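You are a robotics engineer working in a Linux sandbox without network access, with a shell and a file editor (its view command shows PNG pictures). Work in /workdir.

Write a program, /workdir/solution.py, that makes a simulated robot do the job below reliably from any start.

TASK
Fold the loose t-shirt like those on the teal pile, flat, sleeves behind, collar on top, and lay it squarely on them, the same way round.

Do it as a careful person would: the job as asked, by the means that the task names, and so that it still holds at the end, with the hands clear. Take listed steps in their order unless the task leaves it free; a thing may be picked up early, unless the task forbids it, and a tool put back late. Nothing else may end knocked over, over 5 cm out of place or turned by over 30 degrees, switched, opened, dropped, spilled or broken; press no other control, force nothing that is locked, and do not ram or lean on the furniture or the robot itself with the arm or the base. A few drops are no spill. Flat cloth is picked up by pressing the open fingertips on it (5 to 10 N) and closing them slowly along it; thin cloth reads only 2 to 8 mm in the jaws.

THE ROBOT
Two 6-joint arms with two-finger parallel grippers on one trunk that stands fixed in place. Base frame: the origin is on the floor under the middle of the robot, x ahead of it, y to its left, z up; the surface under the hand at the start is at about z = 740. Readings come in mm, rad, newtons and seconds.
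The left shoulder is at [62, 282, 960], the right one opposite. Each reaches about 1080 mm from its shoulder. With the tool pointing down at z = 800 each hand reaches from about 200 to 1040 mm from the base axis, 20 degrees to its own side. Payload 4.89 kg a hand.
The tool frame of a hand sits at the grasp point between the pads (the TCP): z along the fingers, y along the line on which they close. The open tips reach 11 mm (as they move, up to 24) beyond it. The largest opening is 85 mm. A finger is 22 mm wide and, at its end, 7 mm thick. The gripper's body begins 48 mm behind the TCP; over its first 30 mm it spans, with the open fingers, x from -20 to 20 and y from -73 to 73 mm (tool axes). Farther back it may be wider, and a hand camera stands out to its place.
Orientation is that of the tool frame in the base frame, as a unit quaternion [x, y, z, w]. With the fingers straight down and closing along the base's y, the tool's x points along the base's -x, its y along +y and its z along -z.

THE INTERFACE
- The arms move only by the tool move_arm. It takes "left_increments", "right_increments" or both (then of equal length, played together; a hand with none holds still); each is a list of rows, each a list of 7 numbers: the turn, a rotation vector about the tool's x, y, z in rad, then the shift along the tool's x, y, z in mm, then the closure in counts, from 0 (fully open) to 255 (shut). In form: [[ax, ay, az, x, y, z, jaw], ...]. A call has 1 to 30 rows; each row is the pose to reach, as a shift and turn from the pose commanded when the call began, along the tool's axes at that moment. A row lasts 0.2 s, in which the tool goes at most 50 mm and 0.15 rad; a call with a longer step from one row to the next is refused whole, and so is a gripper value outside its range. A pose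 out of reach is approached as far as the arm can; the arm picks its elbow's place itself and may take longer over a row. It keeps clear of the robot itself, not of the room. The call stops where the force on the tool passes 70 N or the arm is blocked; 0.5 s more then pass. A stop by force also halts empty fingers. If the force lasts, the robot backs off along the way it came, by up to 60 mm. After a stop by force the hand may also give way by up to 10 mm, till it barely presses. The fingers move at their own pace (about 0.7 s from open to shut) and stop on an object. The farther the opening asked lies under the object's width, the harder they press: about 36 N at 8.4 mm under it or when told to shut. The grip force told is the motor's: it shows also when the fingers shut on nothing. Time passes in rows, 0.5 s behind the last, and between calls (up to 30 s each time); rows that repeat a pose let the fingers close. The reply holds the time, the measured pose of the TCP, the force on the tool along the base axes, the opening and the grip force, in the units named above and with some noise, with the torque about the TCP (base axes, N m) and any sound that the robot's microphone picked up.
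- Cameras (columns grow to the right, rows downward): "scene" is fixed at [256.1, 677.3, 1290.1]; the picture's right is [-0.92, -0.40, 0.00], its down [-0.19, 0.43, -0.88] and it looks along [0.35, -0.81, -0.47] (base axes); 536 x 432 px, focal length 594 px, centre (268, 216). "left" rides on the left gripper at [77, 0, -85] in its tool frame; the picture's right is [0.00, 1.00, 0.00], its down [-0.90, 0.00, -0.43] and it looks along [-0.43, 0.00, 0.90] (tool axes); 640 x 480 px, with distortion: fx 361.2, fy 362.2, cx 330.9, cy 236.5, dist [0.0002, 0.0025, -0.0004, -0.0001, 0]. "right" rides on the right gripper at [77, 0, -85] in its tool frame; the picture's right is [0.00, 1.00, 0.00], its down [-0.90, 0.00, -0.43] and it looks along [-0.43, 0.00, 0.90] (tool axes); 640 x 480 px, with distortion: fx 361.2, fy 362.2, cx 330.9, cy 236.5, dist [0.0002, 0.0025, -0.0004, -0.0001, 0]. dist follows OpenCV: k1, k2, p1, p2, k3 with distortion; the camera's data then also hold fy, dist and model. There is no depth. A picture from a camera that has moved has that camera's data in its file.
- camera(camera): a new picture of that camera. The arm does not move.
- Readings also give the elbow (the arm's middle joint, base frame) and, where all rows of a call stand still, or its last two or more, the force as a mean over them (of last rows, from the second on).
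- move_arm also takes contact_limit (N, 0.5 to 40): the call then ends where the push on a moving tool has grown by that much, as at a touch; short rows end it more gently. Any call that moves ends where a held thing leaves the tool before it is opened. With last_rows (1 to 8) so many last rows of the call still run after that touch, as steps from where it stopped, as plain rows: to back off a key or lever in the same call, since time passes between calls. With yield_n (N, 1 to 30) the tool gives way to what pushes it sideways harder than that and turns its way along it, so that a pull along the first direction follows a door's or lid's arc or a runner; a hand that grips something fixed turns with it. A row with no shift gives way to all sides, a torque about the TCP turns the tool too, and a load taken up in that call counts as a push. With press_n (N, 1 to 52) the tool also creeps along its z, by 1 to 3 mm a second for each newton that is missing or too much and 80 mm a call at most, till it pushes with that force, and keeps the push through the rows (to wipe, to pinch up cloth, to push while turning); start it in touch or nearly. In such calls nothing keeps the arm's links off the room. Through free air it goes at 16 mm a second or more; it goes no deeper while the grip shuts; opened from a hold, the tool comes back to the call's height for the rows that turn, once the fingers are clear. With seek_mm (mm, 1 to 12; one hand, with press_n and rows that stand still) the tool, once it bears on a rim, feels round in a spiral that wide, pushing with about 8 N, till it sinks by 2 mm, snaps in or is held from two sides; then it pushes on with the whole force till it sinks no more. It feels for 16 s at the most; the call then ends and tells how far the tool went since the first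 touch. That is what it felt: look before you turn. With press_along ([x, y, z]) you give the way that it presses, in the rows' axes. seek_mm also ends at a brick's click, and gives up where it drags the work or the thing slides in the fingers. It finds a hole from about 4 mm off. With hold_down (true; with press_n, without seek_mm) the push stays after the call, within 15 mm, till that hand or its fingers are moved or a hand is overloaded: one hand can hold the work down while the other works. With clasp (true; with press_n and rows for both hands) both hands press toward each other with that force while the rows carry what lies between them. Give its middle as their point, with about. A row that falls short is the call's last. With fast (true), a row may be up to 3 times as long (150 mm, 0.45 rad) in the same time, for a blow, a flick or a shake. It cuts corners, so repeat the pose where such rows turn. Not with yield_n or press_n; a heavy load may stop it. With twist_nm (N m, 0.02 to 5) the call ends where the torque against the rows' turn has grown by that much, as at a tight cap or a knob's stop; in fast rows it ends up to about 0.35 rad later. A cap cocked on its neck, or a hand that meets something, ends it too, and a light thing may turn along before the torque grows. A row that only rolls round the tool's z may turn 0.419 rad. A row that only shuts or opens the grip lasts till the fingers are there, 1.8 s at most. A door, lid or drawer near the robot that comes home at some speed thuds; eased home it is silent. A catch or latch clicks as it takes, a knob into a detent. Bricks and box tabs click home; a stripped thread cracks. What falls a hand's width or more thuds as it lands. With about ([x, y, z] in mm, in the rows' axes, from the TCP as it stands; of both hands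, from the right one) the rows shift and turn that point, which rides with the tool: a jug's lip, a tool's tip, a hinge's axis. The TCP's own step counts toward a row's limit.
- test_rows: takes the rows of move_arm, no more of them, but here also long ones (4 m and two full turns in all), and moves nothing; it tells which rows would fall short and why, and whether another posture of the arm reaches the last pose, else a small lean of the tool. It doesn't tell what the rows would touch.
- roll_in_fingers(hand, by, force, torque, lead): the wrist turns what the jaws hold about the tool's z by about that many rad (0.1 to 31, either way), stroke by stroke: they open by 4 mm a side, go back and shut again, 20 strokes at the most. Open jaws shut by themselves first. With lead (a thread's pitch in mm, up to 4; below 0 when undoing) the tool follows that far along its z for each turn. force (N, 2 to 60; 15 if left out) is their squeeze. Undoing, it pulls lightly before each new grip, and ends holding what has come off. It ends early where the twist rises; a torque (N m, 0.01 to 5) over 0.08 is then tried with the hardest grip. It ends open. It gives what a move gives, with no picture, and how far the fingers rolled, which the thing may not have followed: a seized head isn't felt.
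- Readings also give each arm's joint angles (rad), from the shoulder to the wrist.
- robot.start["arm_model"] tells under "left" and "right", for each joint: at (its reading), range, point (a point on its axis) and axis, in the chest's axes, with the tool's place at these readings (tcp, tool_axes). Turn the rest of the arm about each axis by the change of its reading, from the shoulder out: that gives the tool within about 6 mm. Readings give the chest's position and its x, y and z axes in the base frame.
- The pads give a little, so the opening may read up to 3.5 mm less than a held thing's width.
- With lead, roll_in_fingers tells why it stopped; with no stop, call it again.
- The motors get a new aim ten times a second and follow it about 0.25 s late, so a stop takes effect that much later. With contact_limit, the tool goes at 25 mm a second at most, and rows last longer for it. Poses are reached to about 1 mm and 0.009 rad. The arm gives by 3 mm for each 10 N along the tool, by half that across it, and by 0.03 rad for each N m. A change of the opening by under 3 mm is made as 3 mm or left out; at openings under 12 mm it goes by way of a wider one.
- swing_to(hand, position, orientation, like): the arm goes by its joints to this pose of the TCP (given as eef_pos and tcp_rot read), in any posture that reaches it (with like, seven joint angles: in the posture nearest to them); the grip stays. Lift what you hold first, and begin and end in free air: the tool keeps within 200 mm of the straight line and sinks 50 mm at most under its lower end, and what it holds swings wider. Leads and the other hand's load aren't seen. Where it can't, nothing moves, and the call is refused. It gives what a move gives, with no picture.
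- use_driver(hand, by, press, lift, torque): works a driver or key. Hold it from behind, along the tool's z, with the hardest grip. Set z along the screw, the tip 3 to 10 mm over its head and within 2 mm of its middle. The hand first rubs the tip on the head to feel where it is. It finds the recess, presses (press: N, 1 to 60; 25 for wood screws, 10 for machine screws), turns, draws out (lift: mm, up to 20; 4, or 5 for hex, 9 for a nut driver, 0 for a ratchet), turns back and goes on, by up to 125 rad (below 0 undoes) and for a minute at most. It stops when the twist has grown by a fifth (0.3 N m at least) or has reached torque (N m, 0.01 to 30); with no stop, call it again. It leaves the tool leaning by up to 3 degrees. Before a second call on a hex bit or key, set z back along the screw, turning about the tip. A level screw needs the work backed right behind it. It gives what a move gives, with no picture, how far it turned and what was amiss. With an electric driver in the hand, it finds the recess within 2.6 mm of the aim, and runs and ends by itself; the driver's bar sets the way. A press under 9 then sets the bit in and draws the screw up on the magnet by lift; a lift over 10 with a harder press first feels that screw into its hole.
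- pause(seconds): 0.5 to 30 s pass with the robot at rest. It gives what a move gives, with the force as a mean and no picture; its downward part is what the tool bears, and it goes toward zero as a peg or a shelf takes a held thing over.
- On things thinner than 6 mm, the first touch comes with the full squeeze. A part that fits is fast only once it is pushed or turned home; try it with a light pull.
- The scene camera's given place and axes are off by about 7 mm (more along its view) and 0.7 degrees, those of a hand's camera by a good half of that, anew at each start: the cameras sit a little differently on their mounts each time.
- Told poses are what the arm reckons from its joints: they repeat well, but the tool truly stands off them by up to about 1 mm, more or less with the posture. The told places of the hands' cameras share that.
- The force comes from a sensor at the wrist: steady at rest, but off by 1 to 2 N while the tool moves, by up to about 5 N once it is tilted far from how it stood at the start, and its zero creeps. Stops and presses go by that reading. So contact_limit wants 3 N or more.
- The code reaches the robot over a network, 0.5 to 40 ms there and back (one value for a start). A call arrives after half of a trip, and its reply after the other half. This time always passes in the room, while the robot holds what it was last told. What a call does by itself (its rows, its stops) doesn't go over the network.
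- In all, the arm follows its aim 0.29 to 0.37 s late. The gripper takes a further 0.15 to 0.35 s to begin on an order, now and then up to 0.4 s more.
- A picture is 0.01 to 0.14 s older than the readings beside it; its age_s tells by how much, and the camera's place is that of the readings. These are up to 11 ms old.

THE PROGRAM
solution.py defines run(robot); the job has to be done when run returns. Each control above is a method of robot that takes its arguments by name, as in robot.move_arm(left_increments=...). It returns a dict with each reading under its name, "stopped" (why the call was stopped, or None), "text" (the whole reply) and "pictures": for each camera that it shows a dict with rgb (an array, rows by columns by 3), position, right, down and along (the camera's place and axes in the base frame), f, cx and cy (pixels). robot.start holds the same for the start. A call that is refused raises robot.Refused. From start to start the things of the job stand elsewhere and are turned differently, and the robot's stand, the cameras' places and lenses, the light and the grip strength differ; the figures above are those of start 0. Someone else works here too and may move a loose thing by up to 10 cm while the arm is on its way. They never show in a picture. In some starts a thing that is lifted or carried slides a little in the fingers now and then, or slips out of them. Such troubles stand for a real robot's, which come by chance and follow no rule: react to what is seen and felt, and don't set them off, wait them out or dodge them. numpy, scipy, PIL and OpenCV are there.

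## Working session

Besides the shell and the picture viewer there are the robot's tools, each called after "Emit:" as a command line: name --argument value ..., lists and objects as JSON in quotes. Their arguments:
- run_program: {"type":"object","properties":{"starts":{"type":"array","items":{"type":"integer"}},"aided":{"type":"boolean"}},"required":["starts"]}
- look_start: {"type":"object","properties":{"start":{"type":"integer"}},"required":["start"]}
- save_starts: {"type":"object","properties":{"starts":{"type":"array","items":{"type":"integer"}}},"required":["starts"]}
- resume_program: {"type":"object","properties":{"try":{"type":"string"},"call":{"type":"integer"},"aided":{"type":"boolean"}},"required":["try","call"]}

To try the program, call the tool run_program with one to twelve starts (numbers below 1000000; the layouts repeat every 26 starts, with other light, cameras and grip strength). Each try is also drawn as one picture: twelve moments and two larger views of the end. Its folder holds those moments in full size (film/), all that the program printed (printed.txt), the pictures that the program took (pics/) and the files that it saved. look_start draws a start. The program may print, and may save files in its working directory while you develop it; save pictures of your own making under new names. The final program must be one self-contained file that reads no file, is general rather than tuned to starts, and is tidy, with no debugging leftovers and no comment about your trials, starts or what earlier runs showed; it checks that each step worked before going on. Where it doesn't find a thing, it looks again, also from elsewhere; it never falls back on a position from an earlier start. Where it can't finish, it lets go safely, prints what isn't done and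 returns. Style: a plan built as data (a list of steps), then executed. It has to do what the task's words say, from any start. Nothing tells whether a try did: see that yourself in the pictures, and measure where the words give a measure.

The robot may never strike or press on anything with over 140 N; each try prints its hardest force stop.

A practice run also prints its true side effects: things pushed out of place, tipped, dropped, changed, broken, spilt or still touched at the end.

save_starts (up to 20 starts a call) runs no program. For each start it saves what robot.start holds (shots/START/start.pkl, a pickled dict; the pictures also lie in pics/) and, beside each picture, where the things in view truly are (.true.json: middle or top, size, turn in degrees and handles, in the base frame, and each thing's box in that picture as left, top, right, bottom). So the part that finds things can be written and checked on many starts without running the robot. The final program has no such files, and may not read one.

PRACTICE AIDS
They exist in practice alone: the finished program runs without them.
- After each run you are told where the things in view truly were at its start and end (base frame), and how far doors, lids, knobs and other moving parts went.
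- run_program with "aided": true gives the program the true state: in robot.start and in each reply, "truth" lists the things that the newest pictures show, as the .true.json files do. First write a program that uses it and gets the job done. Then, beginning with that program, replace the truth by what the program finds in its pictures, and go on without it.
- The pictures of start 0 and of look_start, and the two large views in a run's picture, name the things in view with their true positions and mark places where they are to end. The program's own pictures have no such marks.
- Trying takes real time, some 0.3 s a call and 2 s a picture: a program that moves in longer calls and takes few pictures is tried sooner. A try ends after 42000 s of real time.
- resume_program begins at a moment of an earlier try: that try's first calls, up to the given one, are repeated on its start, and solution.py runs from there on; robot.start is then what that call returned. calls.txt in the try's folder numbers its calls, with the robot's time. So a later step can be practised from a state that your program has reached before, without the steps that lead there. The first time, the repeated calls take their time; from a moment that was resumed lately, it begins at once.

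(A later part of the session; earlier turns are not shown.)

View /workdir/dev/t.png

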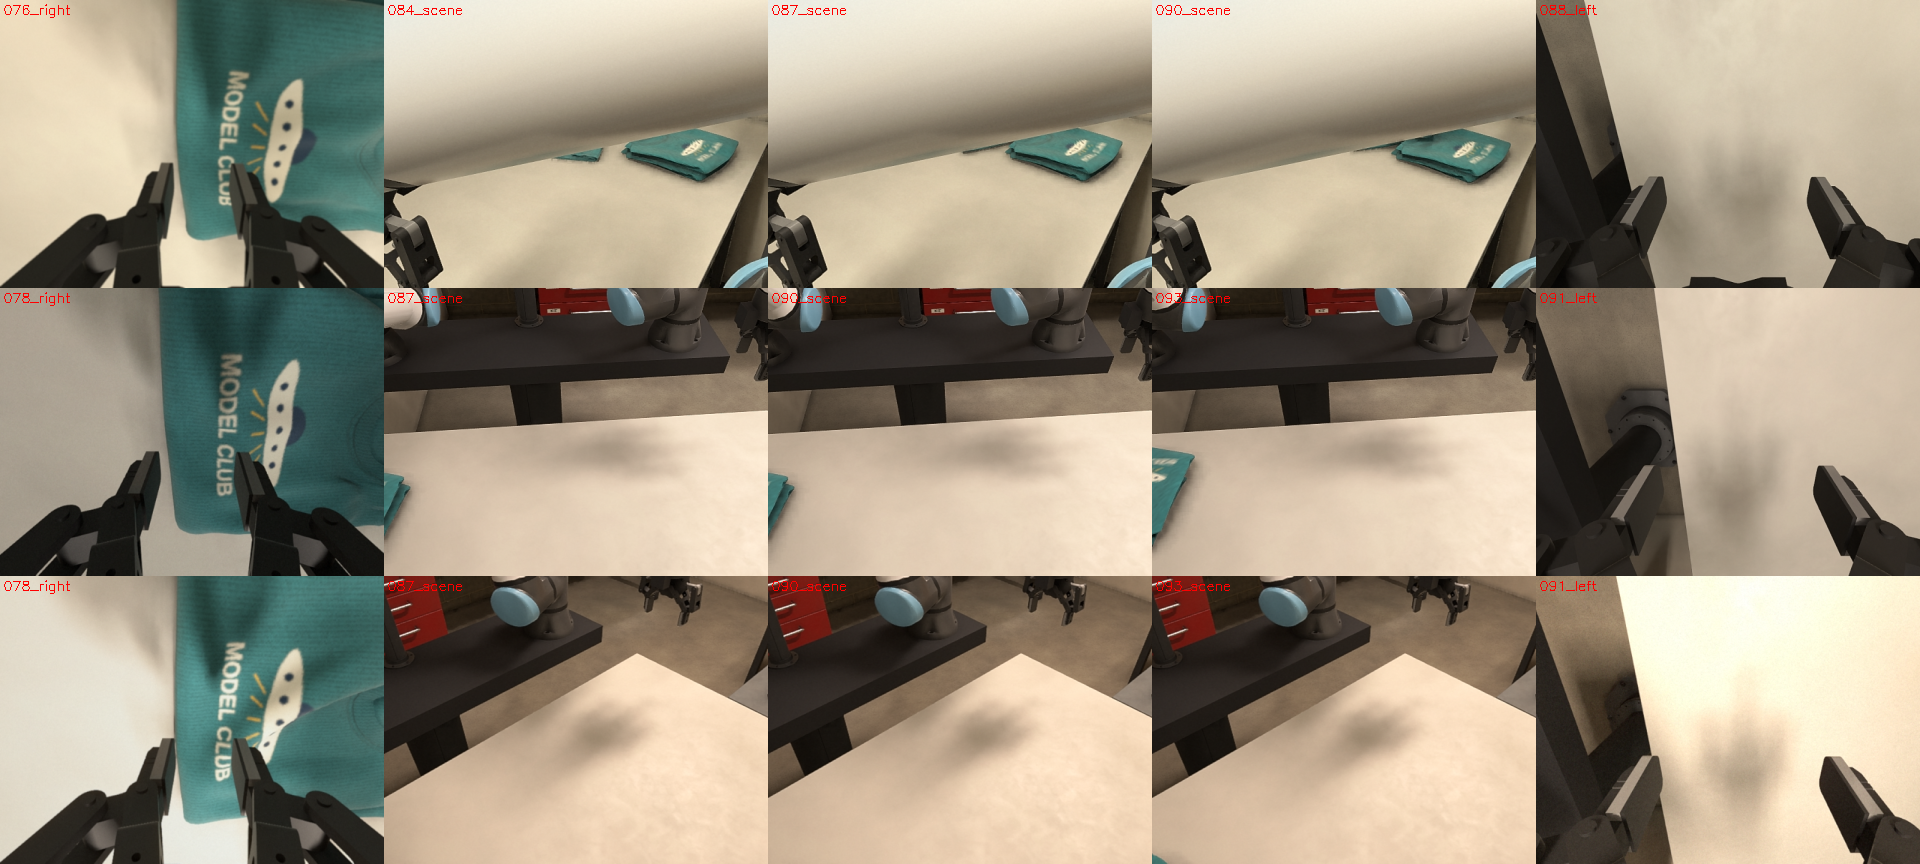

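```bash
cd /workdir; ls; ls dev dev/parts; cat dev/mk.sh; wc -l dev/parts/*; cat dev/parts/a_geom.py dev/parts/c_move.py
```

```text
dev
pics
runs
shots
solution.py
start0
dev:
brief.py
kin.py
lib0.py
mk.sh
mock.py
ov.py
ov2.py
ov3.py
ov4.py
parts
plotpath.py
sheet.py
sheet0.png
sheet14.png
sheet21.png
sheet7.png
t.png
t1.png
t2.png
test_see.py
tile.py
tops.py
tw.py
v2.py

dev/parts:
a_geom.py
b_see.py
c_move.py
d_job.py
z_dev.py
z_var.py
cd /workdir/dev/parts; cat a_geom.py b_see.py c_move.py d_job.py $@ > /workdir/solution.py
   75 dev/parts/a_geom.py
  230 dev/parts/b_see.py
  120 dev/parts/c_move.py
  372 dev/parts/d_job.py
   56 dev/parts/z_dev.py
   19 dev/parts/z_var.py
  872 total
"""Fold the loose t-shirt and lay it on the teal pile.

The shirt lies on its front. Both hands fold its sides in and then its collar end onto the
hem. The right hand takes the packet by its crease and draws it round and onto the pile.
Lengths are in mm, angles in degrees and forces in N.
"""
from collections import namedtuple

import cv2
import numpy as np
from scipy.optimize import least_squares
from scipy.spatial.transform import Rotation

TABLE = 740.0
SIDE = {"left": 1, "right": -1}
UP = np.array([0.0, 0.0, 1.0])


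class Unfinished(Exception):
    """The job can't go on."""


class NotSeen(Unfinished):
    """The pictures don't show what was looked for."""


class OutOfReach(Unfinished):
    """The arms can't make a move."""


# ---------------------------------------------------------------- geometry

def unit(angle):
    return np.array([np.cos(np.radians(angle)), np.sin(np.radians(angle))])


def bearing(vector):
    return np.degrees(np.arctan2(vector[1], vector[0]))


def wrap(angle):
    return (angle + 180) % 360 - 180


class Frame:
    """Axes on the table: u runs along the heading, v to its left, heights from the table."""

    def __init__(self, origin, yaw):
        self.origin, self.yaw = np.array(origin[:2], float), float(yaw)
        self.axes = np.array([unit(yaw), unit(yaw + 90)])

    def base(self, uv):
        return self.origin + np.asarray(uv, float) @ self.axes

    def local(self, xy):
        return (np.asarray(xy, float)[..., :2] - self.origin) @ self.axes.T

    def __call__(self, u, v, height=0.0):
        return np.append(self.base((u, v)), TABLE + height)

    def direction(self, uv):
        return np.append(np.asarray(uv, float) @ self.axes, 0.0)


def polygon_distance(points, polygon):
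    """Distance of each point from a counter-clockwise polygon's edge, negative inside."""
    edges = np.roll(polygon, -1, 0) - polygon
    offsets = points[:, None] - polygon
    along = np.clip((offsets * edges).sum(-1) / (edges ** 2).sum(-1), 0, 1)
    gaps = np.linalg.norm(offsets - along[..., None] * edges, axis=-1)
    across = edges[:, 1] * offsets[..., 0] - edges[:, 0] * offsets[..., 1]
    above = offsets[..., 1] < 0
    crossings = (above != np.roll(above, -1, 1)) & (across * edges[:, 1] < 0)
    return gaps.min(1) * np.where(crossings.sum(1) % 2, -1, 1)


# ---------------------------------------------------------------- moving

Pose = namedtuple("Pose", "place turn opening")
DOWN = Rotation.from_quat([0, 1, 0, 0])
OPEN, ROW_SHIFT, ROW_TURN = 85.0, 48.0, 0.147
WRIST_MIDDLE = {"left": -60, "right": 60}      # heading round which a wrist has room to turn


def downward(yaw, lean=(0, 0, 0)):
    """Fingers down and closing across the heading, then leant by a rotation vector."""
    return (Rotation.from_rotvec(np.radians(lean))
            * Rotation.from_rotvec(np.radians(yaw) * UP) * DOWN)


def heading(hand, turn):
    middle = WRIST_MIDDLE[hand]
    return middle + wrap(bearing(turn.apply([0, 1, 0])) - 90 - middle)


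def tips_at(place, turn, opening):
    """The pose that puts the middle between the fingertips at this place."""
    beyond = 24 - 13 * (opening / OPEN) ** 2
    return Pose(place - turn.apply([0, 0, beyond]), turn, opening)


def raised(pose, by):
    return pose._replace(place=pose.place + by * UP)


def between(start, end, share):
    turn = start.turn * Rotation.from_rotvec(share * (start.turn.inv() * end.turn).as_rotvec())
    return Pose(start.place + share * (end.place - start.place), turn,
                start.opening + share * (end.opening - start.opening))


class Arms:
    """Both arms, moved through poses given in the base frame."""

    def __init__(self, robot):
        self.robot, self.reading, self.aim = robot, robot.start, {}
        for hand in SIDE:
            self.aim[hand] = Pose(self.place(hand), Rotation.from_quat(
                self.reading[hand + "_tcp_rot"]), min(self.opening(hand), OPEN))

    def place(self, hand):
        return np.array(self.reading[hand + "_eef_pos"], float)

    def opening(self, hand):
        return self.reading[hand + "_gripper_width"]

    def push(self, hand):
        return self.reading[hand + "_contact_force"][2]

    def _rows(self, paths):
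        arguments = {}
        for hand, path in paths.items():
            back, last, rows = self.aim[hand].turn.inv(), np.zeros(3), []
            for pose in path:
                turn = (back * pose.turn).as_rotvec()
                other_way = turn * (1 - 2 * np.pi / max(np.linalg.norm(turn), 1e-6))
                last = min(turn, other_way, key=lambda t: np.linalg.norm(t - last))
                shift = back.apply(pose.place - self.aim[hand].place)
                rows.append(np.r_[last, shift, 255 * (1 - pose.opening / OPEN)].tolist())
            arguments[hand + "_increments"] = rows
        return arguments

    def can_follow(self, paths):
        try:
            return "short" not in self.robot.test_rows(**self._rows(paths))["text"]
        except self.robot.Refused:
            return False

    def follow(self, paths, press=None):
        """Run the rows; tell whether the hands got to their ends."""
        options = {"press_n": press} if press else {}
        for first in range(0, len(next(iter(paths.values()))), 30):
            part = {hand: path[first:first + 30] for hand, path in paths.items()}
            self.reading = self.robot.move_arm(**self._rows(part), **options)
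            arrived = not self.reading["stopped"]
            for hand, path in part.items():
                place, turn = self.place(hand), Rotation.from_quat(self.reading[hand + "_tcp_rot"])
                miss = (place - path[-1].place)[:2 if press else 3]
                if np.linalg.norm(miss) < 7 and (turn.inv() * path[-1].turn).magnitude() < 0.04:
                    turn = path[-1].turn
                else:
                    arrived = False
                give = 0.3 * max(self.push(hand), 0) if press else 0
                self.aim[hand] = Pose(place - give * UP, turn, path[-1].opening)
            if not arrived:
                return False
        return True

    def glide(self, goals, step=ROW_SHIFT):
        """Straight through each hand's list of poses, the hands in step."""
        paths = {hand: [self.aim[hand]] for hand in goals}
        for poses in zip(*goals.values()):
            legs = [(paths[hand][-1], pose) for hand, pose in zip(goals, poses)]
            count = int(np.ceil(max(max(np.linalg.norm(b.place - a.place) / step,
                                        (a.turn.inv() * b.turn).magnitude() / ROW_TURN, 0.5)
                                    for a, b in legs)))
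            for hand, (a, b) in zip(goals, legs):
                paths[hand] += [between(a, b, i / count) for i in range(1, count + 1)]
        return self.follow({hand: path[1:] for hand, path in paths.items()})

    def way_to(self, hand, goal):
        """Poses that lead to the goal, turning the way that the wrist has room for."""
        start = self.aim[hand]
        yaw = (heading(hand, start.turn) + heading(hand, goal.turn)) / 2
        middle = (start.place + goal.place) / 2
        return [Pose(middle, downward(yaw), goal.opening), goal]

    def travel(self, goals):
        return self.glide({hand: self.way_to(hand, goal) for hand, goal in goals.items()})

    def let_go(self, hands, rise=90):
        self.glide({hand: [self.aim[hand]._replace(opening=45)] for hand in hands})
        self.glide({hand: [raised(self.aim[hand], 25), raised(self.aim[hand], rise)._replace(
            opening=OPEN)] for hand in hands}, step=25)
```

```bash
cd /workdir; cat dev/parts/d_job.py dev/parts/z_dev.py dev/parts/z_var.py
```

```text
# ---------------------------------------------------------------- the job

# A pinch across an edge: the edge's point and outward direction, the jaws' opening, how far
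# inside the edge the outer finger lands, and the hand's heading; all in the cloth's frame.
Pinch = namedtuple("Pinch", "edge outward opening inset yaw")
Pile = namedtuple("Pile", "frame length width height polygon wall")

CUFF_JAWS, HEM_JAWS, SHOULDER_JAWS, CREASE_JAWS = (22, 5), (26, 6), (32, 18), (44, 6)
SHOULDER_IN = 16
CUFF_SLACK, HEM_SLACK = 28, 14       # cloth that the bend and the pinch take up
HALF_LEAN, HALF_SWEEP, SIDE_LEAN, SIDE_SWEEP = 30, 0, 30, 0
DRAG_HEIGHT, CLIMB_HEIGHT, PILE_DRAG, TRAIL = 25, 45, 22, 130
FIRST_BEND = 220
BENDS = [(90, 160), (110, 135), (90, 120), (130, 105), (100, 85), (160, 70), (120, 50),
         (200, 35), (150, 15)]
HOLDS = 1.2                          # jaws that read less than this are empty
TRIES = 4


def held_point(pinch):
    """Where the shut fingers stand: the inner one stays, the outer one gathers the cloth."""
    return np.array(pinch.edge) - unit(pinch.outward) * (pinch.inset + pinch.opening - 2)


class Job:
    def __init__(self, robot):
        self.robot, self.arms = robot, Arms(robot)
        self.mounts = {hand: np.zeros(6) for hand in SIDE}
        self.frame = self.half = self.pile = self.patch = None

    # ---- looking

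    def views(self, hands=SIDE):
        return [View(hand, self.robot.camera(camera=hand)["pictures"][hand], self.mounts)
                for hand in hands]

    def look_from(self, poses, hands=None):
        self.arms.travel(poses)
        return self.views(hands or poses)

    def on_pile(self, xy):
        return (abs(self.pile.frame.local(xy)) < np.array(
            [self.pile.length, self.pile.width]) / 2 + 25).all(-1)

    def look_at_shirt(self, u, height):
        """Both hands look down on the shirt from its sides."""
        for lift, spread in ((330, 140), (400, 170)):
            views = self.look_from({hand: Pose(self.frame(u, side * spread, lift), downward(
                self.frame.yaw - 90 * side), OPEN) for hand, side in SIDE.items()})
            try:
                self.patch = Patch(views, self.frame, (u, 0), height, leave_out=self.on_pile)
                return views
            except NotSeen:
                continue
        raise NotSeen

    def find_shirt(self):
        """Find the flat shirt, and with it how the hand cameras sit on their mounts."""
        views = [View(hand, self.robot.start["pictures"][hand], self.mounts) for hand in SIDE]
        for x, y, z in ((520, 0, 1150), (640, 100, 1180), (440, -100, 1180)):
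            views += self.look_from({hand: Pose(np.array([x, y + 240.0 * side, z]), downward(
                -90 * side), OPEN) for hand, side in SIDE.items()})
            frame, score = locate_shirt(views)
            if score < 0.85:
                continue
            views += self.look_from({hand: Pose(frame(230, 160 * side, 230), downward(
                frame.yaw - 30 * side), OPEN) for hand, side in SIDE.items()})
            self.frame, self.half, error = fit_shirt(views, frame, self.mounts)
            if error < 2.5:
                return
            views = []
        raise Unfinished("no flat t-shirt was found")

    def find_pile(self):
        """Find the pile's middle, size and height, and where its collars point."""
        shirt = np.float32(self.frame.base(outline(self.half)))
        centre = None if self.pile is None else self.pile.frame.origin

        def on_shirt(xy):
            gaps = polygon_distance(xy[::8, ::8].reshape(-1, 2), shirt)
            near = np.uint8(gaps < 15).reshape(xy[::8, ::8].shape[:2])
            return cv2.resize(near, xy.shape[1::-1], interpolation=cv2.INTER_NEAREST) > 0

        def from_above(xy, back=0):
            pose = Pose(np.append(xy + [30 - back, 0], TABLE + 360),
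                        downward(0, (0, 22 - back / 7, 0)), OPEN)
            return self.look_from({"right": pose})

        for search in ((480, -430), (620, -430), (380, -330)):
            try:
                spot = np.array(search, float) if centre is None else centre
                first = from_above(spot)
                patch = Patch(first, Frame(spot, 0), (0, 0), 30, leave_out=on_shirt)
                frame = patch.squared(0)[0]
                second = from_above(frame.origin, -90 if frame.origin[0] < spot[0] else 90)
                height = top_height(first + second, frame)
                patch = Patch(first + second, frame, (0, 0), height - 10, 200, on_shirt)
                # The chest print lies on the half away from the collar.
                print_at = frame.base(patch.bright.mean(0))
                frame, length, width = patch.squared(bearing(frame.origin - print_at))
            except NotSeen:
                length = width = 0
            if 150 < width < length < 330:
                self.pile = Pile(frame, length, width, height, patch.polygon,
                                 wall_beside(first + second, frame.origin))
                return
            centre = None
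        raise Unfinished("the teal pile was not found")

    # ---- pinching and folding

    def pinch_poses(self, frame, pinch, thickness):
        turn, held = downward(frame.yaw + pinch.yaw), held_point(pinch)
        start = held + unit(pinch.outward) * (pinch.opening / 2 - 2)
        return tips_at(frame(*start, thickness + 2), turn, pinch.opening), frame(*held)

    def pinch(self, frame, pinches, thickness, polygon, press=6):
        """Press the open tips on the cloth and shut them; False if the cloth has moved away."""
        arms = self.arms
        poses = {hand: self.pinch_poses(frame, p, thickness) for hand, p in pinches.items()}
        if not arms.travel({hand: raised(pose, 60) for hand, (pose, _) in poses.items()}):
            raise Unfinished("the hands can't get to the cloth")
        views = self.views(pinches)
        if any(mismatch(views, polygon, held, thickness) > 0.15 for _, held in poses.values()):
            return False
        arms.glide({hand: [pose] for hand, (pose, _) in poses.items()}, step=32)
        for _ in range(3):
            arms.follow({hand: [arms.aim[hand]] * 3 for hand in poses}, press)
            if all(arms.push(hand) > press / 2 for hand in poses):
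                break
        shut = {hand: Pose(np.append(held[:2], arms.aim[hand].place[2]), pose.turn, 0)
                for hand, (pose, held) in poses.items()}
        arms.follow({hand: [between(arms.aim[hand], shut[hand], min(i / 5, 1))
                            for i in range(1, 7)] for hand in poses}, press)
        return True

    def holding(self, hands):
        return all(self.arms.opening(hand) > HOLDS for hand in hands)

    def fold_paths(self, frame, pinch, goal, twist, toward, lean, end_height, sweep, pull, rows):
        """The arc that turns a pinched flap over, and the way out of the cloth."""
        ahead = frame.direction(toward)
        axis = np.cross(UP, ahead) * lean
        start = frame(*held_point(pinch)) - pull * ahead
        end = frame(*goal) - pull * ahead
        arc = [tips_at(start + (pull * (1 - i / 3)) * ahead + 4 * i * UP,
                       downward(frame.yaw + pinch.yaw), 0) for i in (1, 2, 3) if pull]
        low = 12 if pull else 2
        for k in np.arange(1, rows + 1) / rows:
            place = start + (end - start) * (1 - np.cos(np.pi * k)) / 2
            rise = 0.36 * np.linalg.norm(end - start) * np.sin(np.pi * k)
            arc.append(tips_at(place + (rise + low + (end_height - low) * k) * UP,
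                               downward(frame.yaw + pinch.yaw + twist * k, axis * k), 0))
        last = arc[-1]._replace(opening=34)
        if sweep:
            out = sweep * ahead + (8 + 17 * np.sin(np.radians(lean))) * UP
        else:
            out = last.turn.apply([0, 0, -40]) + 10 * UP
        clear = last._replace(place=last.place + out)
        return arc, [clear, raised(clear, 70)._replace(opening=OPEN)]

    def fold(self, frame, choices, thickness, polygon):
        """Fold by the first choice in reach; False if it has to be planned anew."""
        arms = self.arms
        for pinches, paths in choices:
            trial = {}
            for hand, (arc, out) in paths.items():
                pose = self.pinch_poses(frame, pinches[hand], thickness)[0]
                trial[hand] = [p._replace(opening=30) for p in
                               arms.way_to(hand, raised(pose, 60)) + [pose] + arc[::-3][::-1] + out]
            if arms.can_follow(trial):
                break
        else:
            raise OutOfReach("a fold is out of reach")
        if not self.pinch(frame, pinches, thickness, polygon):
            return False
        taken = {hand: arms.aim[hand] for hand in paths}
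        arms.glide({hand: arc[:3] for hand, (arc, _) in paths.items()})
        if not self.holding(paths):
            arms.glide({hand: [raised(pose, 8)] for hand, pose in taken.items()}, step=20)
            arms.let_go(paths)
            return False
        self.carry({hand: arc[3:] for hand, (arc, _) in paths.items()})
        arms.glide({hand: [arms.aim[hand]._replace(opening=out[0].opening)]
                    for hand, (_, out) in paths.items()})
        arms.glide({hand: out for hand, (_, out) in paths.items()}, step=25)
        return True

    def carry(self, paths):
        """Go through the poses; after a stop, go on from the nearest of them."""
        for _ in range(3):
            if self.arms.glide(paths):
                return
            done = min(np.argmin([np.linalg.norm(p.place - self.arms.place(hand)) for p in path])
                       for hand, path in paths.items())
            paths = {hand: path[min(done + 1, len(path) - 1):] for hand, path in paths.items()}

    def side_choices(self, side, extra):
        """Ways to fold one side in, the best first."""
        half, line = self.half, self.pile.width / 2 + 2
        cuff = (half[CUFF_LOW] + half[CUFF_TIP]) / 2
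        outward = bearing(half[CUFF_TIP] - half[CUFF_LOW]) + 90
        at_cuff = Pinch(cuff * [1, side], side * outward, CUFF_JAWS[0] + 2 * extra,
                        CUFF_JAWS[1] + extra, side * (outward - 90))
        at_hem = Pinch((22, side * half[HEM, 1]), side * 90, HEM_JAWS[0] + 2 * extra,
                       HEM_JAWS[1] + extra, 180)
        own, other = ("left", "right")[::side]
        for lean in SIDE_LEAN * np.array([1, 0.7, 0.4, 0]):
            for hands in ((own, other), (other, own)):
                paths = {}
                for hand, pinch, slack in zip(hands, (at_cuff, at_hem), (CUFF_SLACK, HEM_SLACK)):
                    u, v = held_point(pinch)
                    paths[hand] = self.fold_paths(
                        self.frame, pinch, (u, side * (2 * line + slack) - v),
                        1.6 * (side * 90 - pinch.outward), (0, -side), lean,
                        20 if side > 0 else 24, SIDE_SWEEP, 0, 12)
                yield dict(zip(hands, (at_cuff, at_hem))), paths

    def fold_side(self, side):
        """Fold a side with its sleeve onto the back, to the pile's width."""
        polygon = outline(self.half)
        for attempt in range(TRIES):
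            seen = self.frame.base(polygon) if self.patch is None else self.patch.polygon
            folded = self.fold(self.frame, self.side_choices(side, 2 * attempt), 3, seen)
            views = self.look_at_shirt(245, 5)
            self.frame = refit(views, polygon, self.frame)
            if folded:
                return
        raise Unfinished("a side is not folded in")

    def half_choices(self, extra):
        """Ways to fold the collar end onto the hem, the best first."""
        frame, length, _ = self.patch.squared(self.frame.yaw)
        hem = self.patch.span(frame, 0, 0)[0]
        collar = frame.local(self.patch.polygon)[:, 0].max()
        sides = self.patch.span(frame, 1, collar - 55)
        pinches = {}
        for hand, side in SIDE.items():
            v = sides[(side + 1) // 2] - side * SHOULDER_IN
            pinches[hand] = Pinch((self.patch.span(frame, 0, v)[1], v), 0,
                                  SHOULDER_JAWS[0] + 2 * extra, SHOULDER_JAWS[1] + extra, -90 * side)
        self.frame = frame
        for share, pull in ((1, 0), (1, 45), (1, 90), (0.6, 90), (0.6, 45), (0, 0)):
            paths = {}
            for hand, pinch in pinches.items():
                u, v = held_point(pinch)
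                paths[hand] = self.fold_paths(frame, pinch, (hem + collar - u + 2, v), 0, (-1, 0),
                                              share * HALF_LEAN, 28, HALF_SWEEP, pull, 18)
            yield pinches, paths

    def draw_nearer(self, by=60):
        """Pull the strip toward the robot by the middle of its hem."""
        hand = "left" if self.frame.origin[1] > 0 else "right"
        pinch = Pinch((self.patch.span(self.frame, 0, 0)[0], 0), 180, *HEM_JAWS, -90 * SIDE[hand])
        if self.pinch(self.frame, {hand: pinch}, 3, self.patch.polygon):
            taken = self.arms.aim[hand]
            moved = taken._replace(place=taken.place + self.frame.direction((-by, 0)))
            self.arms.glide({hand: [raised(taken, 10), raised(moved, 10)]}, step=20)
            self.arms.let_go([hand])

    def fold_half(self):
        """Fold the collar end onto the hem, which turns the chest up."""
        for attempt in range(TRIES):
            choices = list(self.half_choices(2 * attempt))
            try:
                if self.fold(self.frame, choices, 8, self.patch.polygon):
                    return
            except OutOfReach:
                self.draw_nearer()
            self.look_at_shirt(0, 5)
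        raise Unfinished("the shirt is not folded in half")

    # ---- stacking

    def drag_track(self, start, yaw, end_u, radius, straight):
        """Places and headings of a hand that tows the packet round behind the pile and onto it.

        The packet follows like a trailer, so its axle is led along two bends and two straights.
        """
        pile = self.pile.frame
        last = yaw - 180 + wrap(pile.yaw - yaw)
        axle = start - TRAIL * unit(yaw)
        link = pile.base((end_u + TRAIL + straight, radius)) - axle - FIRST_BEND * unit(yaw - 90)
        skew = np.arcsin(np.clip((FIRST_BEND - radius) / np.linalg.norm(link), -0.9, 0.9))
        middle = yaw + wrap(bearing(link) - np.degrees(skew) - yaw)
        marks = np.cumsum([0, FIRST_BEND * np.radians(abs(yaw - middle)),
                           np.linalg.norm(link) * np.cos(skew),
                           radius * np.radians(middle - last), straight])
        run = np.linspace(0, marks[-1], 200)
        yaws = np.interp(run, marks, (yaw, middle, middle, last, last))
        yaws = np.convolve(np.pad(yaws, 8, "edge"), np.ones(17) / 17, "valid")
        track = axle + (np.cumsum(unit(yaws), 1) * run[1] + TRAIL * unit(yaws)).T
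        track += (pile.base((end_u, 0)) - track[-1]) * np.minimum(2 * run / run[-1], 1)[:, None]
        return track, yaws

    def drag_path(self, track, yaws, lean):
        """Low over the table, just high enough over the pile's edge, and low again on top."""
        pile, top = self.pile.frame, self.pile.height
        run = np.r_[0, np.cumsum(np.linalg.norm(np.diff(track, axis=0), axis=1))]
        corner = track + 25 * unit(yaws).T + self.pile.width / 2 * unit(yaws - 90).T
        climb = run[np.argmax(self.on_pile(corner) | self.on_pile(track))]
        over = run[np.argmax((pile.local(track)[:, 0] < self.pile.length / 2 - 25) & (run > climb))]
        heights = np.interp(run, (climb - 90, climb, over, over + 70), (
            DRAG_HEIGHT, top + CLIMB_HEIGHT, top + CLIMB_HEIGHT, top + PILE_DRAG))
        leans = np.interp(run, (run[-1] - 200, run[-1]), (0, lean))
        path = []
        for s in np.linspace(0, run[-1], int(run[-1] / 27) + 1)[1:]:
            x, y, yaw, height, tilt = (np.interp(s, run, values)
                                       for values in (*track.T, yaws, heights, leans))
            path.append(tips_at(np.array([x, y, TABLE + height]),
                                downward(yaw + 90, tilt * pile.direction((0, 1))), 0))
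        return path

    def drag_choices(self, start, yaw, end_u):
        """Ways onto the pile that keep packet and wrist off the wall, the widest first."""
        pile = self.pile.frame
        for radius, straight in BENDS:
            track, yaws = self.drag_track(start, yaw, end_u, radius, straight)
            corner = track + 25 * unit(yaws).T + self.pile.width / 2 * unit(yaws + 90).T
            room = min(corner[:, 1].min() - 20, track[:, 1].min() - 170) - self.pile.wall
            if room < 0 and (radius, straight) != BENDS[-1]:
                continue
            for lean in (0, 10, 20, 30):
                path = self.drag_path(track, yaws, lean)
                last = path[-1]._replace(opening=40)
                clear = last._replace(place=last.place + pile.direction((-10, 0)) + 14 * UP)
                yield path, [clear, raised(clear, 70)._replace(opening=OPEN)]

    def stack(self):
        """Draw the packet by its crease onto the pile."""
        arms = self.arms
        self.look_at_shirt(self.patch.span(self.frame, 0, 0)[0] + 150, 12)
        packet, length, _ = self.patch.squared(self.frame.yaw)
        pinch = Pinch((self.patch.span(packet, 0, 0)[1], 0), 0, *CREASE_JAWS, 90)
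        arms.travel({"left": Pose(np.array([450.0, 430, 1000]), downward(-90), OPEN)})
        self.pinch(packet, {"right": pinch}, 12, self.patch.polygon, 7)
        held = held_point(pinch)
        for path, out in self.drag_choices(packet.base(held), packet.yaw, -held[0]):
            if arms.can_follow({"right": path[::-2][::-1] + [p._replace(opening=0) for p in out]}):
                break
        self.carry({"right": path})
        arms.glide({"right": [arms.aim["right"]._replace(opening=out[0].opening)]})
        arms.glide({"right": out}, step=25)

    def inspect(self):
        pile = self.pile.frame
        self.arms.glide({"right": [Pose(pile(0, 0, 200), downward(pile.yaw - 90), OPEN)]})
        self.look_from({"right": Pose(pile(30, 0, 330), downward(
            pile.yaw, 22 * pile.direction((0, 1))), OPEN)})


PLAN = [
    ("find the shirt", Job.find_shirt, ()),
    ("find the pile", Job.find_pile, ()),
    ("fold the left side in", Job.fold_side, (1,)),
    ("fold the right side in", Job.fold_side, (-1,)),
    ("fold the collar end onto the hem", Job.fold_half, ()),
    ("lay the shirt on the pile", Job.stack, ()),
    ("check the pile", Job.inspect, ()),
]


def run(robot):
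    job = Job(robot)
    for number, (_, step, arguments) in enumerate(PLAN):
        try:
            step(job, *arguments)
        except (Unfinished, robot.Refused) as trouble:
            job.arms.let_go(SIDE)
            print(f"Stopped: {trouble}. Not done: " + "; ".join(s[0] for s in PLAN[number:]))
            return


# ================================================================ development overlay
import os, re, time
START = int(re.search(r'start(\d+)', os.getcwd()).group(1))
LOG = open('log.txt', 'a')
np.set_printoptions(precision=1, suppress=True, linewidth=200)
def log(*a): print(*a, file=LOG, flush=True)
def state(arms, hands=SIDE):
    r = arms.reading
    return 't=%.1f ' % r['time_s'] + ' '.join(f"{h[0].upper()}{np.round(r[h+'_eef_pos'])} Fz{r[h+'_contact_force'][2]} w{r[h+'_gripper_width']} g{r[h+'_finger_force']}" for h in hands) + ' ' + str(r['stopped'] or '')
_init = View.__init__
def init(s, hand, picture, mounts): _init(s, hand, picture, mounts); s.rgb = picture['rgb']
View.__init__ = init
_follow = Arms.follow
def follow(s, paths, press=None):
    ok = _follow(s, paths, press)
    if not ok or press or any(p[-1].opening == 0 for p in paths.values()): log('  ', 'press' if press else 'move', len(next(iter(paths.values()))), '' if ok else 'NOT ARRIVED ' + s.reading['text'][-200:].replace('\n', ' '), state(s, paths))
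    return ok
Arms.follow = follow
def can_follow(s, paths):
    try: t = s.robot.test_rows(**s._rows(paths))['text']
    except s.robot.Refused as e: t = 'short: refused ' + str(e)
    if 'short' in t: log('   no:', t[:140].replace('\n', ' '))
    return 'short' not in t
Arms.can_follow = can_follow
_mis = mismatch
def mismatch(*a):
    m = _mis(*a); log('   mismatch %.2f' % m); return m
def save(name, view, frame, u, v, height):
    _, xy = grid(frame, u, v, 1.0); im = view.sample(view.rgb, xy, height)[::-1, ::-1, ::-1]
    im = np.clip(im * (150 / max(np.percentile(im[..., 1], 30), 60)) ** .7, 0, 255).astype(np.uint8); cv2.imwrite(name + '.png', im)
def true(job, frame):
    for t in job.robot.camera(camera='scene').get('truth') or []:
        f = lambda p: np.r_[frame.local(p[:2]), p[2] - 740].round().astype(int).tolist()
        if 'own_corners' in t: log('   TRUE own', [f(p) for p in t['own_corners']], 'neck', f(t['neck']), 'top', t['top_z'] - 740, 'box', [f(p)[:2] for p in t['corners']], 'open', t.get('lies_open'))
        elif t['centre'][2] > 760 and job.pile and frame is job.pile.frame: log('   TRUE pile', f(t['centre']), round(wrap(t['yaw'] + 90 - frame.yaw), 1))
LOOKS = [0]
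_look = Job.look_at_shirt
def look(s, u, height):
    views = _look(s, u, height); LOOKS[0] += 1; flat = height < 10
    save('look%d' % LOOKS[0], views[0], s.frame, (u - (280 if flat else 190), u + (280 if flat else 190)), (-160, 160), height + 5); true(s, s.frame)
    try:
        log('   sides', *[s.patch.span(s.frame, 1, u + k) for k in ((-220, -110, 0, 100, 200) if flat else (-80, 0, 80))], 'ends', *[s.patch.span(s.frame, 0, v) for v in (80, 52, 0, -52, -80)])
    except NotSeen: log('   not seen')
    return views
Job.look_at_shirt = look
def traced(name, step):
    def go(job, *a):
        t0 = time.time(); log(name, state(job.arms, ())); step(job, *a)
        if name == 'find the shirt': log('  ', job.frame.origin, round(job.frame.yaw, 1), job.half.ravel()); true(job, job.frame)
        if name == 'find the pile': log('  ', job.pile.frame.origin, round(job.pile.frame.yaw, 1), np.array(job.pile[1:4]), 'wall', job.pile.wall); true(job, job.pile.frame)
        if name == 'check the pile': save('end', job.views(['right'])[0], job.pile.frame, (-170, 170), (-160, 160), 55); true(job, job.pile.frame)
        log('   real %.0f' % (time.time() - t0))
    return go
PLAN = [(n, traced(n, s), a) for n, s, a in PLAN]
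V = START % 12
CUFF_JAWS, HEM_JAWS = [((22, 5), (26, 6)), ((20, 4), (24, 5)), ((24, 7), (28, 7))][V % 3]
SIDE_SWEEP = [0, 30][V // 6]
SHOULDER_IN, SHOULDER_JAWS = [(16, (32, 18)), (24, (32, 8)), (40, (26, 8)), (14, (26, 12))][V % 4]
HALF_LEAN, HALF_SWEEP = [(30, 0), (30, 35), (0, 35)][V // 4]
DRAG_HEIGHT, CLIMB_HEIGHT, PILE_DRAG = [(25, 45, 22), (25, 30, 18), (45, 60, 25)][(V // 2) % 3]
CREASE_JAWS = [(44, 6), (34, 4)][V % 2]
log('variant', CUFF_JAWS, HEM_JAWS, SIDE_SWEEP, '|', SHOULDER_IN, SHOULDER_JAWS, HALF_LEAN, HALF_SWEEP, '|', DRAG_HEIGHT, CLIMB_HEIGHT, PILE_DRAG, CREASE_JAWS)
_glide = Arms.glide
def glide(s, goals, step=ROW_SHIFT):
    if list(goals) == ['right'] and len(goals['right']) > 15:
        path = goals['right']
        for a, b in ((0, -17), (-17, -10), (-10, -5), (-5, None)):
            ok = _glide(s, {'right': path[a:b]}, step); s.robot.camera(camera='scene'); s.robot.camera(camera='left')
        return ok
    ok = _glide(s, goals, step)
    if step == 25: [s.robot.camera(camera=h) for h in goals]
    return ok
Arms.glide = glide
```

```bash
cd /workdir; cat dev/parts/b_see.py
```

```text
# ---------------------------------------------------------------- seeing

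# Rough left half of a t-shirt's outline, u from the hem; the fit adapts it to the shirt seen.
HEM, ARMPIT, CUFF_LOW, CUFF_TIP, SHOULDER, COLLAR, NECK_SIDE, NECK = range(8)
PATTERN = np.array([[0, 182], [295, 182], [280, 220], [384, 285],
                    [456, 160], [498, 52], [488, 32], [484, 0]], float)
FREE = np.ones(PATTERN.shape, bool)
FREE[HEM, 0] = FREE[NECK, 1] = FREE[NECK_SIDE, 1] = False
MOUNT_DOUBT = np.array([0.005, 0.005, 0.005, 3.0, 3.0, 4.0])    # rad and mm, camera axes


class View:
    """A hand camera's picture, sorted into cloth, bare table and the rest."""

    def __init__(self, hand, picture, mounts):
        self.hand, self.mounts = hand, mounts
        self.told_place = np.array(picture["position"], float)
        self.told_axes = Rotation.from_matrix(
            np.array([picture["right"], picture["down"], picture["along"]], float).T)
        self.lens = np.array([[picture["f"], 0, picture["cx"]],
                              [0, picture.get("fy", picture["f"]), picture["cy"]], [0, 0, 1.0]])
        self.dist = np.array(picture.get("dist", np.zeros(5)), float)
        rgb = cv2.GaussianBlur(np.asarray(picture["rgb"], np.float32), (0, 0), 0.9)
        red, green, blue = np.moveaxis(rgb, -1, 0)
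        total = rgb.sum(-1) + 25
        teal = ((green - red) / total > 0.07) & ((blue - green) / total < 0.09)
        self.cloth = cv2.morphologyEx(teal.astype(np.uint8), cv2.MORPH_OPEN, np.ones((3, 3)))
        self.red = red
        cloth_green = np.median(green[teal]) if teal.sum() > 500 else 90
        self.bare = (~teal & (red > 0.85 * cloth_green)).astype(np.uint8)
        self.rays = self._rays(self._outline())

    def _outline(self):
        """Pixels where cloth borders on bare table."""
        contours, _ = cv2.findContours(cv2.dilate(self.cloth, np.ones((3, 3))),
                                       cv2.RETR_EXTERNAL, cv2.CHAIN_APPROX_NONE)
        found = [c[::4, 0] for c in contours if len(c) > 120]
        pixels = np.vstack(found) if found else np.zeros((0, 2), int)
        by_table = cv2.dilate(self.bare, np.ones((9, 9)))
        other = cv2.erode(1 - (self.cloth | self.bare), np.ones((7, 7)))
        good = by_table & (1 - cv2.dilate(other, np.ones((15, 15))))
        good[:4] = good[-4:] = good[:, :4] = good[:, -4:] = 0
        return pixels[good[pixels[:, 1], pixels[:, 0]] > 0]

    def _rays(self, pixels):
        if not len(pixels):
            return np.zeros((0, 3))
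        flat = cv2.undistortPoints(pixels.reshape(-1, 1, 2).astype(float), self.lens, self.dist)
        return np.c_[flat[:, 0], np.ones(len(pixels))]

    def pose(self, mount=None):
        mount = self.mounts[self.hand] if mount is None else mount
        axes = self.told_axes * Rotation.from_rotvec(mount[:3])
        return self.told_place + self.told_axes.apply(mount[3:]), axes.as_matrix()

    def edge(self, height, mount=None, rays=None):
        """Where the cloth's outline lies, taken to be at this height."""
        place, axes = self.pose(mount)
        rays = (self.rays if rays is None else rays) @ axes.T
        reach = (TABLE + height - place[2]) / np.minimum(rays[:, 2], -0.05)
        return place[:2] + rays[:, :2] * reach[:, None]

    def sample(self, image, xy, height):
        """The image's values at these places; 0 where they are out of sight."""
        place, axes = self.pose()
        seen = (xy - place[:2]) @ axes[:2] + (TABLE + height - place[2]) * axes[2]
        x, y = (np.clip(seen[..., i] / np.maximum(seen[..., 2], 1), -1.3, 1.3) for i in (0, 1))
        k1, k2, p1, p2, k3 = self.dist
        r = x * x + y * y
        radial = 1 + r * (k1 + r * (k2 + r * k3))
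        x, y = (x * radial + 2 * p1 * x * y + p2 * (r + 2 * x * x),
                y * radial + 2 * p2 * x * y + p1 * (r + 2 * y * y))
        return cv2.remap(image, np.float32(self.lens[0, 0] * x + self.lens[0, 2]),
                         np.float32(self.lens[1, 1] * y + self.lens[1, 2]), cv2.INTER_NEAREST)

    def votes(self, xy, height):
        """+1 where it shows cloth, -1 where it shows the table, else 0."""
        return self.sample(np.float32(self.cloth) - self.bare, xy, height)


def grid(frame, u_range, v_range, step):
    uv = np.stack(np.meshgrid(np.arange(*u_range, step), np.arange(*v_range, step),
                              indexing="ij"), -1).astype(float)
    return uv, frame.base(uv)


def outline(half):
    """The whole counter-clockwise outline that belongs to a left half."""
    return np.vstack([half[:-1] * [1, -1], half[::-1]])


def locate_shirt(views):
    """The frame in which the pattern covers most cloth and least table, and how well it fits."""
    step, radius = 8, 45
    _, xy = grid(Frame((0, 0), 0), (-100, 1400), (-1000, 1000), step)
    votes = np.sign(sum(view.votes(xy, 2) for view in views))
    middle = np.array([PATTERN[NECK, 0] / 2, 0])
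    best = (-1, None)
    for yaw in range(-180, 180, 5):
        corners = Frame((0, 0), yaw).base(outline(PATTERN) - middle) / step + radius
        stamp = np.zeros((2 * radius + 1,) * 2, np.float32)
        cv2.fillPoly(stamp, [np.int32(np.round(corners[:, ::-1] * 8))], 1, shift=3)
        area = stamp.sum()
        stamp = 2 * stamp - cv2.dilate(stamp, np.ones((7, 7)))
        _, score, _, (col, row) = cv2.minMaxLoc(cv2.matchTemplate(votes, stamp, cv2.TM_CCORR))
        if score / area > best[0]:
            centre = Frame(xy[row + radius, col + radius], yaw)
            best = (score / area, Frame(centre.base(-middle), yaw))
    return best[1], best[0]


def fit_shirt(views, frame, mounts):
    """Fit the shirt's place, its shape and both cameras' mounts to the outlines in all views."""
    def unpack(x):
        half = PATTERN.copy()
        half[FREE] += 3 * x[15:]
        return (Frame(frame.origin + 30 * x[:2], frame.yaw + 5 * x[2]), half,
                {"left": x[3:9] * MOUNT_DOUBT, "right": x[9:15] * MOUNT_DOUBT})

    def misses(x, rays):
        at, half, mount = unpack(x)
        points = np.vstack([v.edge(2, mount[v.hand], r) for v, r in zip(views, rays)])
        return polygon_distance(at.local(points), outline(half))

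    x = np.zeros(15 + FREE.sum())
    for gate, count in ((30, 15), (9, len(x)), (4, len(x))):
        at, half, mount = unpack(x)
        rays = []
        for view in views:
            gap = polygon_distance(at.local(view.edge(2, mount[view.hand])), outline(half))
            near = view.rays[abs(gap) < gate]
            rays.append(near[::1 + len(near) // 100])
        x[:count] = least_squares(
            lambda y: np.r_[np.arcsinh(misses(np.r_[y, x[count:]], rays) / gate * 3) * gate / 6, y],
            x[:count], max_nfev=5).x
    at, half, mount = unpack(x)
    mounts.update(mount)
    return at, half, float(np.sqrt(np.mean(misses(x, rays) ** 2)))


def refit(views, polygon, frame):
    """The frame moved so that the polygon, given in it, lies on the outlines seen."""
    points = np.vstack([view.edge(2) for view in views])
    x = np.zeros(3)

    def moved(y):
        return Frame(frame.origin + 10 * y[:2], frame.yaw + 2 * y[2])

    for gate in (40, 12, 4):
        near = points[abs(polygon_distance(moved(x).local(points), polygon)) < gate]
        x = least_squares(lambda y: np.r_[np.arcsinh(
            polygon_distance(moved(y).local(near), polygon) / gate * 3) * gate / 6, y / 3],
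            x, max_nfev=6).x
    return moved(x)


class Patch:
    """The piece of cloth that the views show round a place, as a map in a frame."""

    def __init__(self, views, frame, centre, height, radius=340, leave_out=None):
        self.frame, self.step = frame, 1.5
        self.uv, xy = grid(frame, (centre[0] - radius, centre[0] + radius),
                           (centre[1] - radius, centre[1] + radius), self.step)
        votes = np.array([view.votes(xy, height) for view in views])
        mask = (votes > 0).any(0) & ~(votes < 0).any(0)
        if leave_out is not None:
            mask &= ~leave_out(xy)
        mask = cv2.morphologyEx(mask.astype(np.uint8), cv2.MORPH_OPEN, np.ones((3, 3)))
        contours, _ = cv2.findContours(mask, cv2.RETR_EXTERNAL, cv2.CHAIN_APPROX_NONE)
        if not contours:
            raise NotSeen
        contour = max(contours, key=cv2.contourArea)
        self.mask = cv2.fillPoly(np.zeros_like(mask), [contour], 1) > 0
        self.points = self.uv[self.mask]
        self.area = len(self.points) * self.step ** 2
        self.bright = self.uv[self.mask & (votes < 0).any(0)]
        corners = cv2.approxPolyDP(contour, 1.0, True)[:, 0]
        self.polygon = xy[corners[:, 1], corners[:, 0]]

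    def span(self, frame, axis, at, width=4.0):
        """Lowest and highest coordinate along an axis, where the other coordinate is `at`."""
        points = frame.local(self.frame.base(self.points))
        line = points[abs(points[:, 1 - axis] - at) < width / 2, axis]
        if not len(line):
            raise NotSeen
        return np.array([line.min() - self.step / 2, line.max() + self.step / 2])

    def squared(self, near_yaw):
        """The frame in its middle and along its sides, its length and its width."""
        xy = self.frame.base(self.points)
        yaw = cv2.minAreaRect(np.float32(self.polygon))[2]
        frame = Frame(xy.mean(0), near_yaw + (yaw - near_yaw + 45) % 90 - 45)
        length, width = np.ptp(frame.local(xy), axis=0)
        stations = np.linspace(-0.36, 0.36, 9) * length
        sides = np.array([self.span(frame, 1, u) for u in stations])
        slope, offset = np.polyfit(stations, sides.mean(1), 1)
        frame = Frame(frame.base((0, offset)), frame.yaw + np.degrees(np.arctan(slope)))
        ends = np.array([self.span(frame, 0, v) for v in np.linspace(-0.35, 0.35, 15) * width])
        low, high = np.percentile(ends[:, 0], 25), np.percentile(ends[:, 1], 75)
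        return (Frame(frame.base(((low + high) / 2, 0)), frame.yaw), high - low,
                float(np.median(np.ptp(sides, axis=1))))


def mismatch(views, polygon, place, height):
    """The share of the cloth's rim round a place that no longer lies along the polygon."""
    xy = grid(Frame(place, 0), (-100, 100), (-100, 100), 4)[1]
    gaps = polygon_distance(xy.reshape(-1, 2), polygon).reshape(xy.shape[:2])
    votes = np.sign(sum(view.votes(xy, height) for view in views))
    seen = (abs(gaps) > 8) & (abs(gaps) < 20) & (votes != 0)
    return np.mean(votes[seen] * gaps[seen] > 0) if seen.sum() > 10 else 0.0


def top_height(views, frame):
    """The height at which two views of a pile's top agree best."""
    _, xy = grid(frame, (-90, 90), (-75, 75), 1.5)
    heights = np.arange(5, 160, 2.0)
    scores = [np.corrcoef(*(view.sample(view.red, xy, h).ravel() for view in views))[0, 1]
              for h in heights]
    return float(heights[np.nanargmax(scores)])


def wall_beside(views, centre):
    """The y of the dark line at the foot of the wall right of a pile; close by if none shows."""
    _, xy = grid(Frame(centre, 0), (-130, 130), (-420, -170), 2)
    shade = np.median(np.max([view.sample(view.red, xy, 0) for view in views], 0), 0)[::-1]
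    around = cv2.morphologyEx(shade[None], cv2.MORPH_CLOSE, np.ones((1, 15)))[0]
    dark = np.flatnonzero(shade < 0.9 * around)
    return xy[0, ::-1, 1][dark[0]] if len(dark) else centre[1] - 240
```

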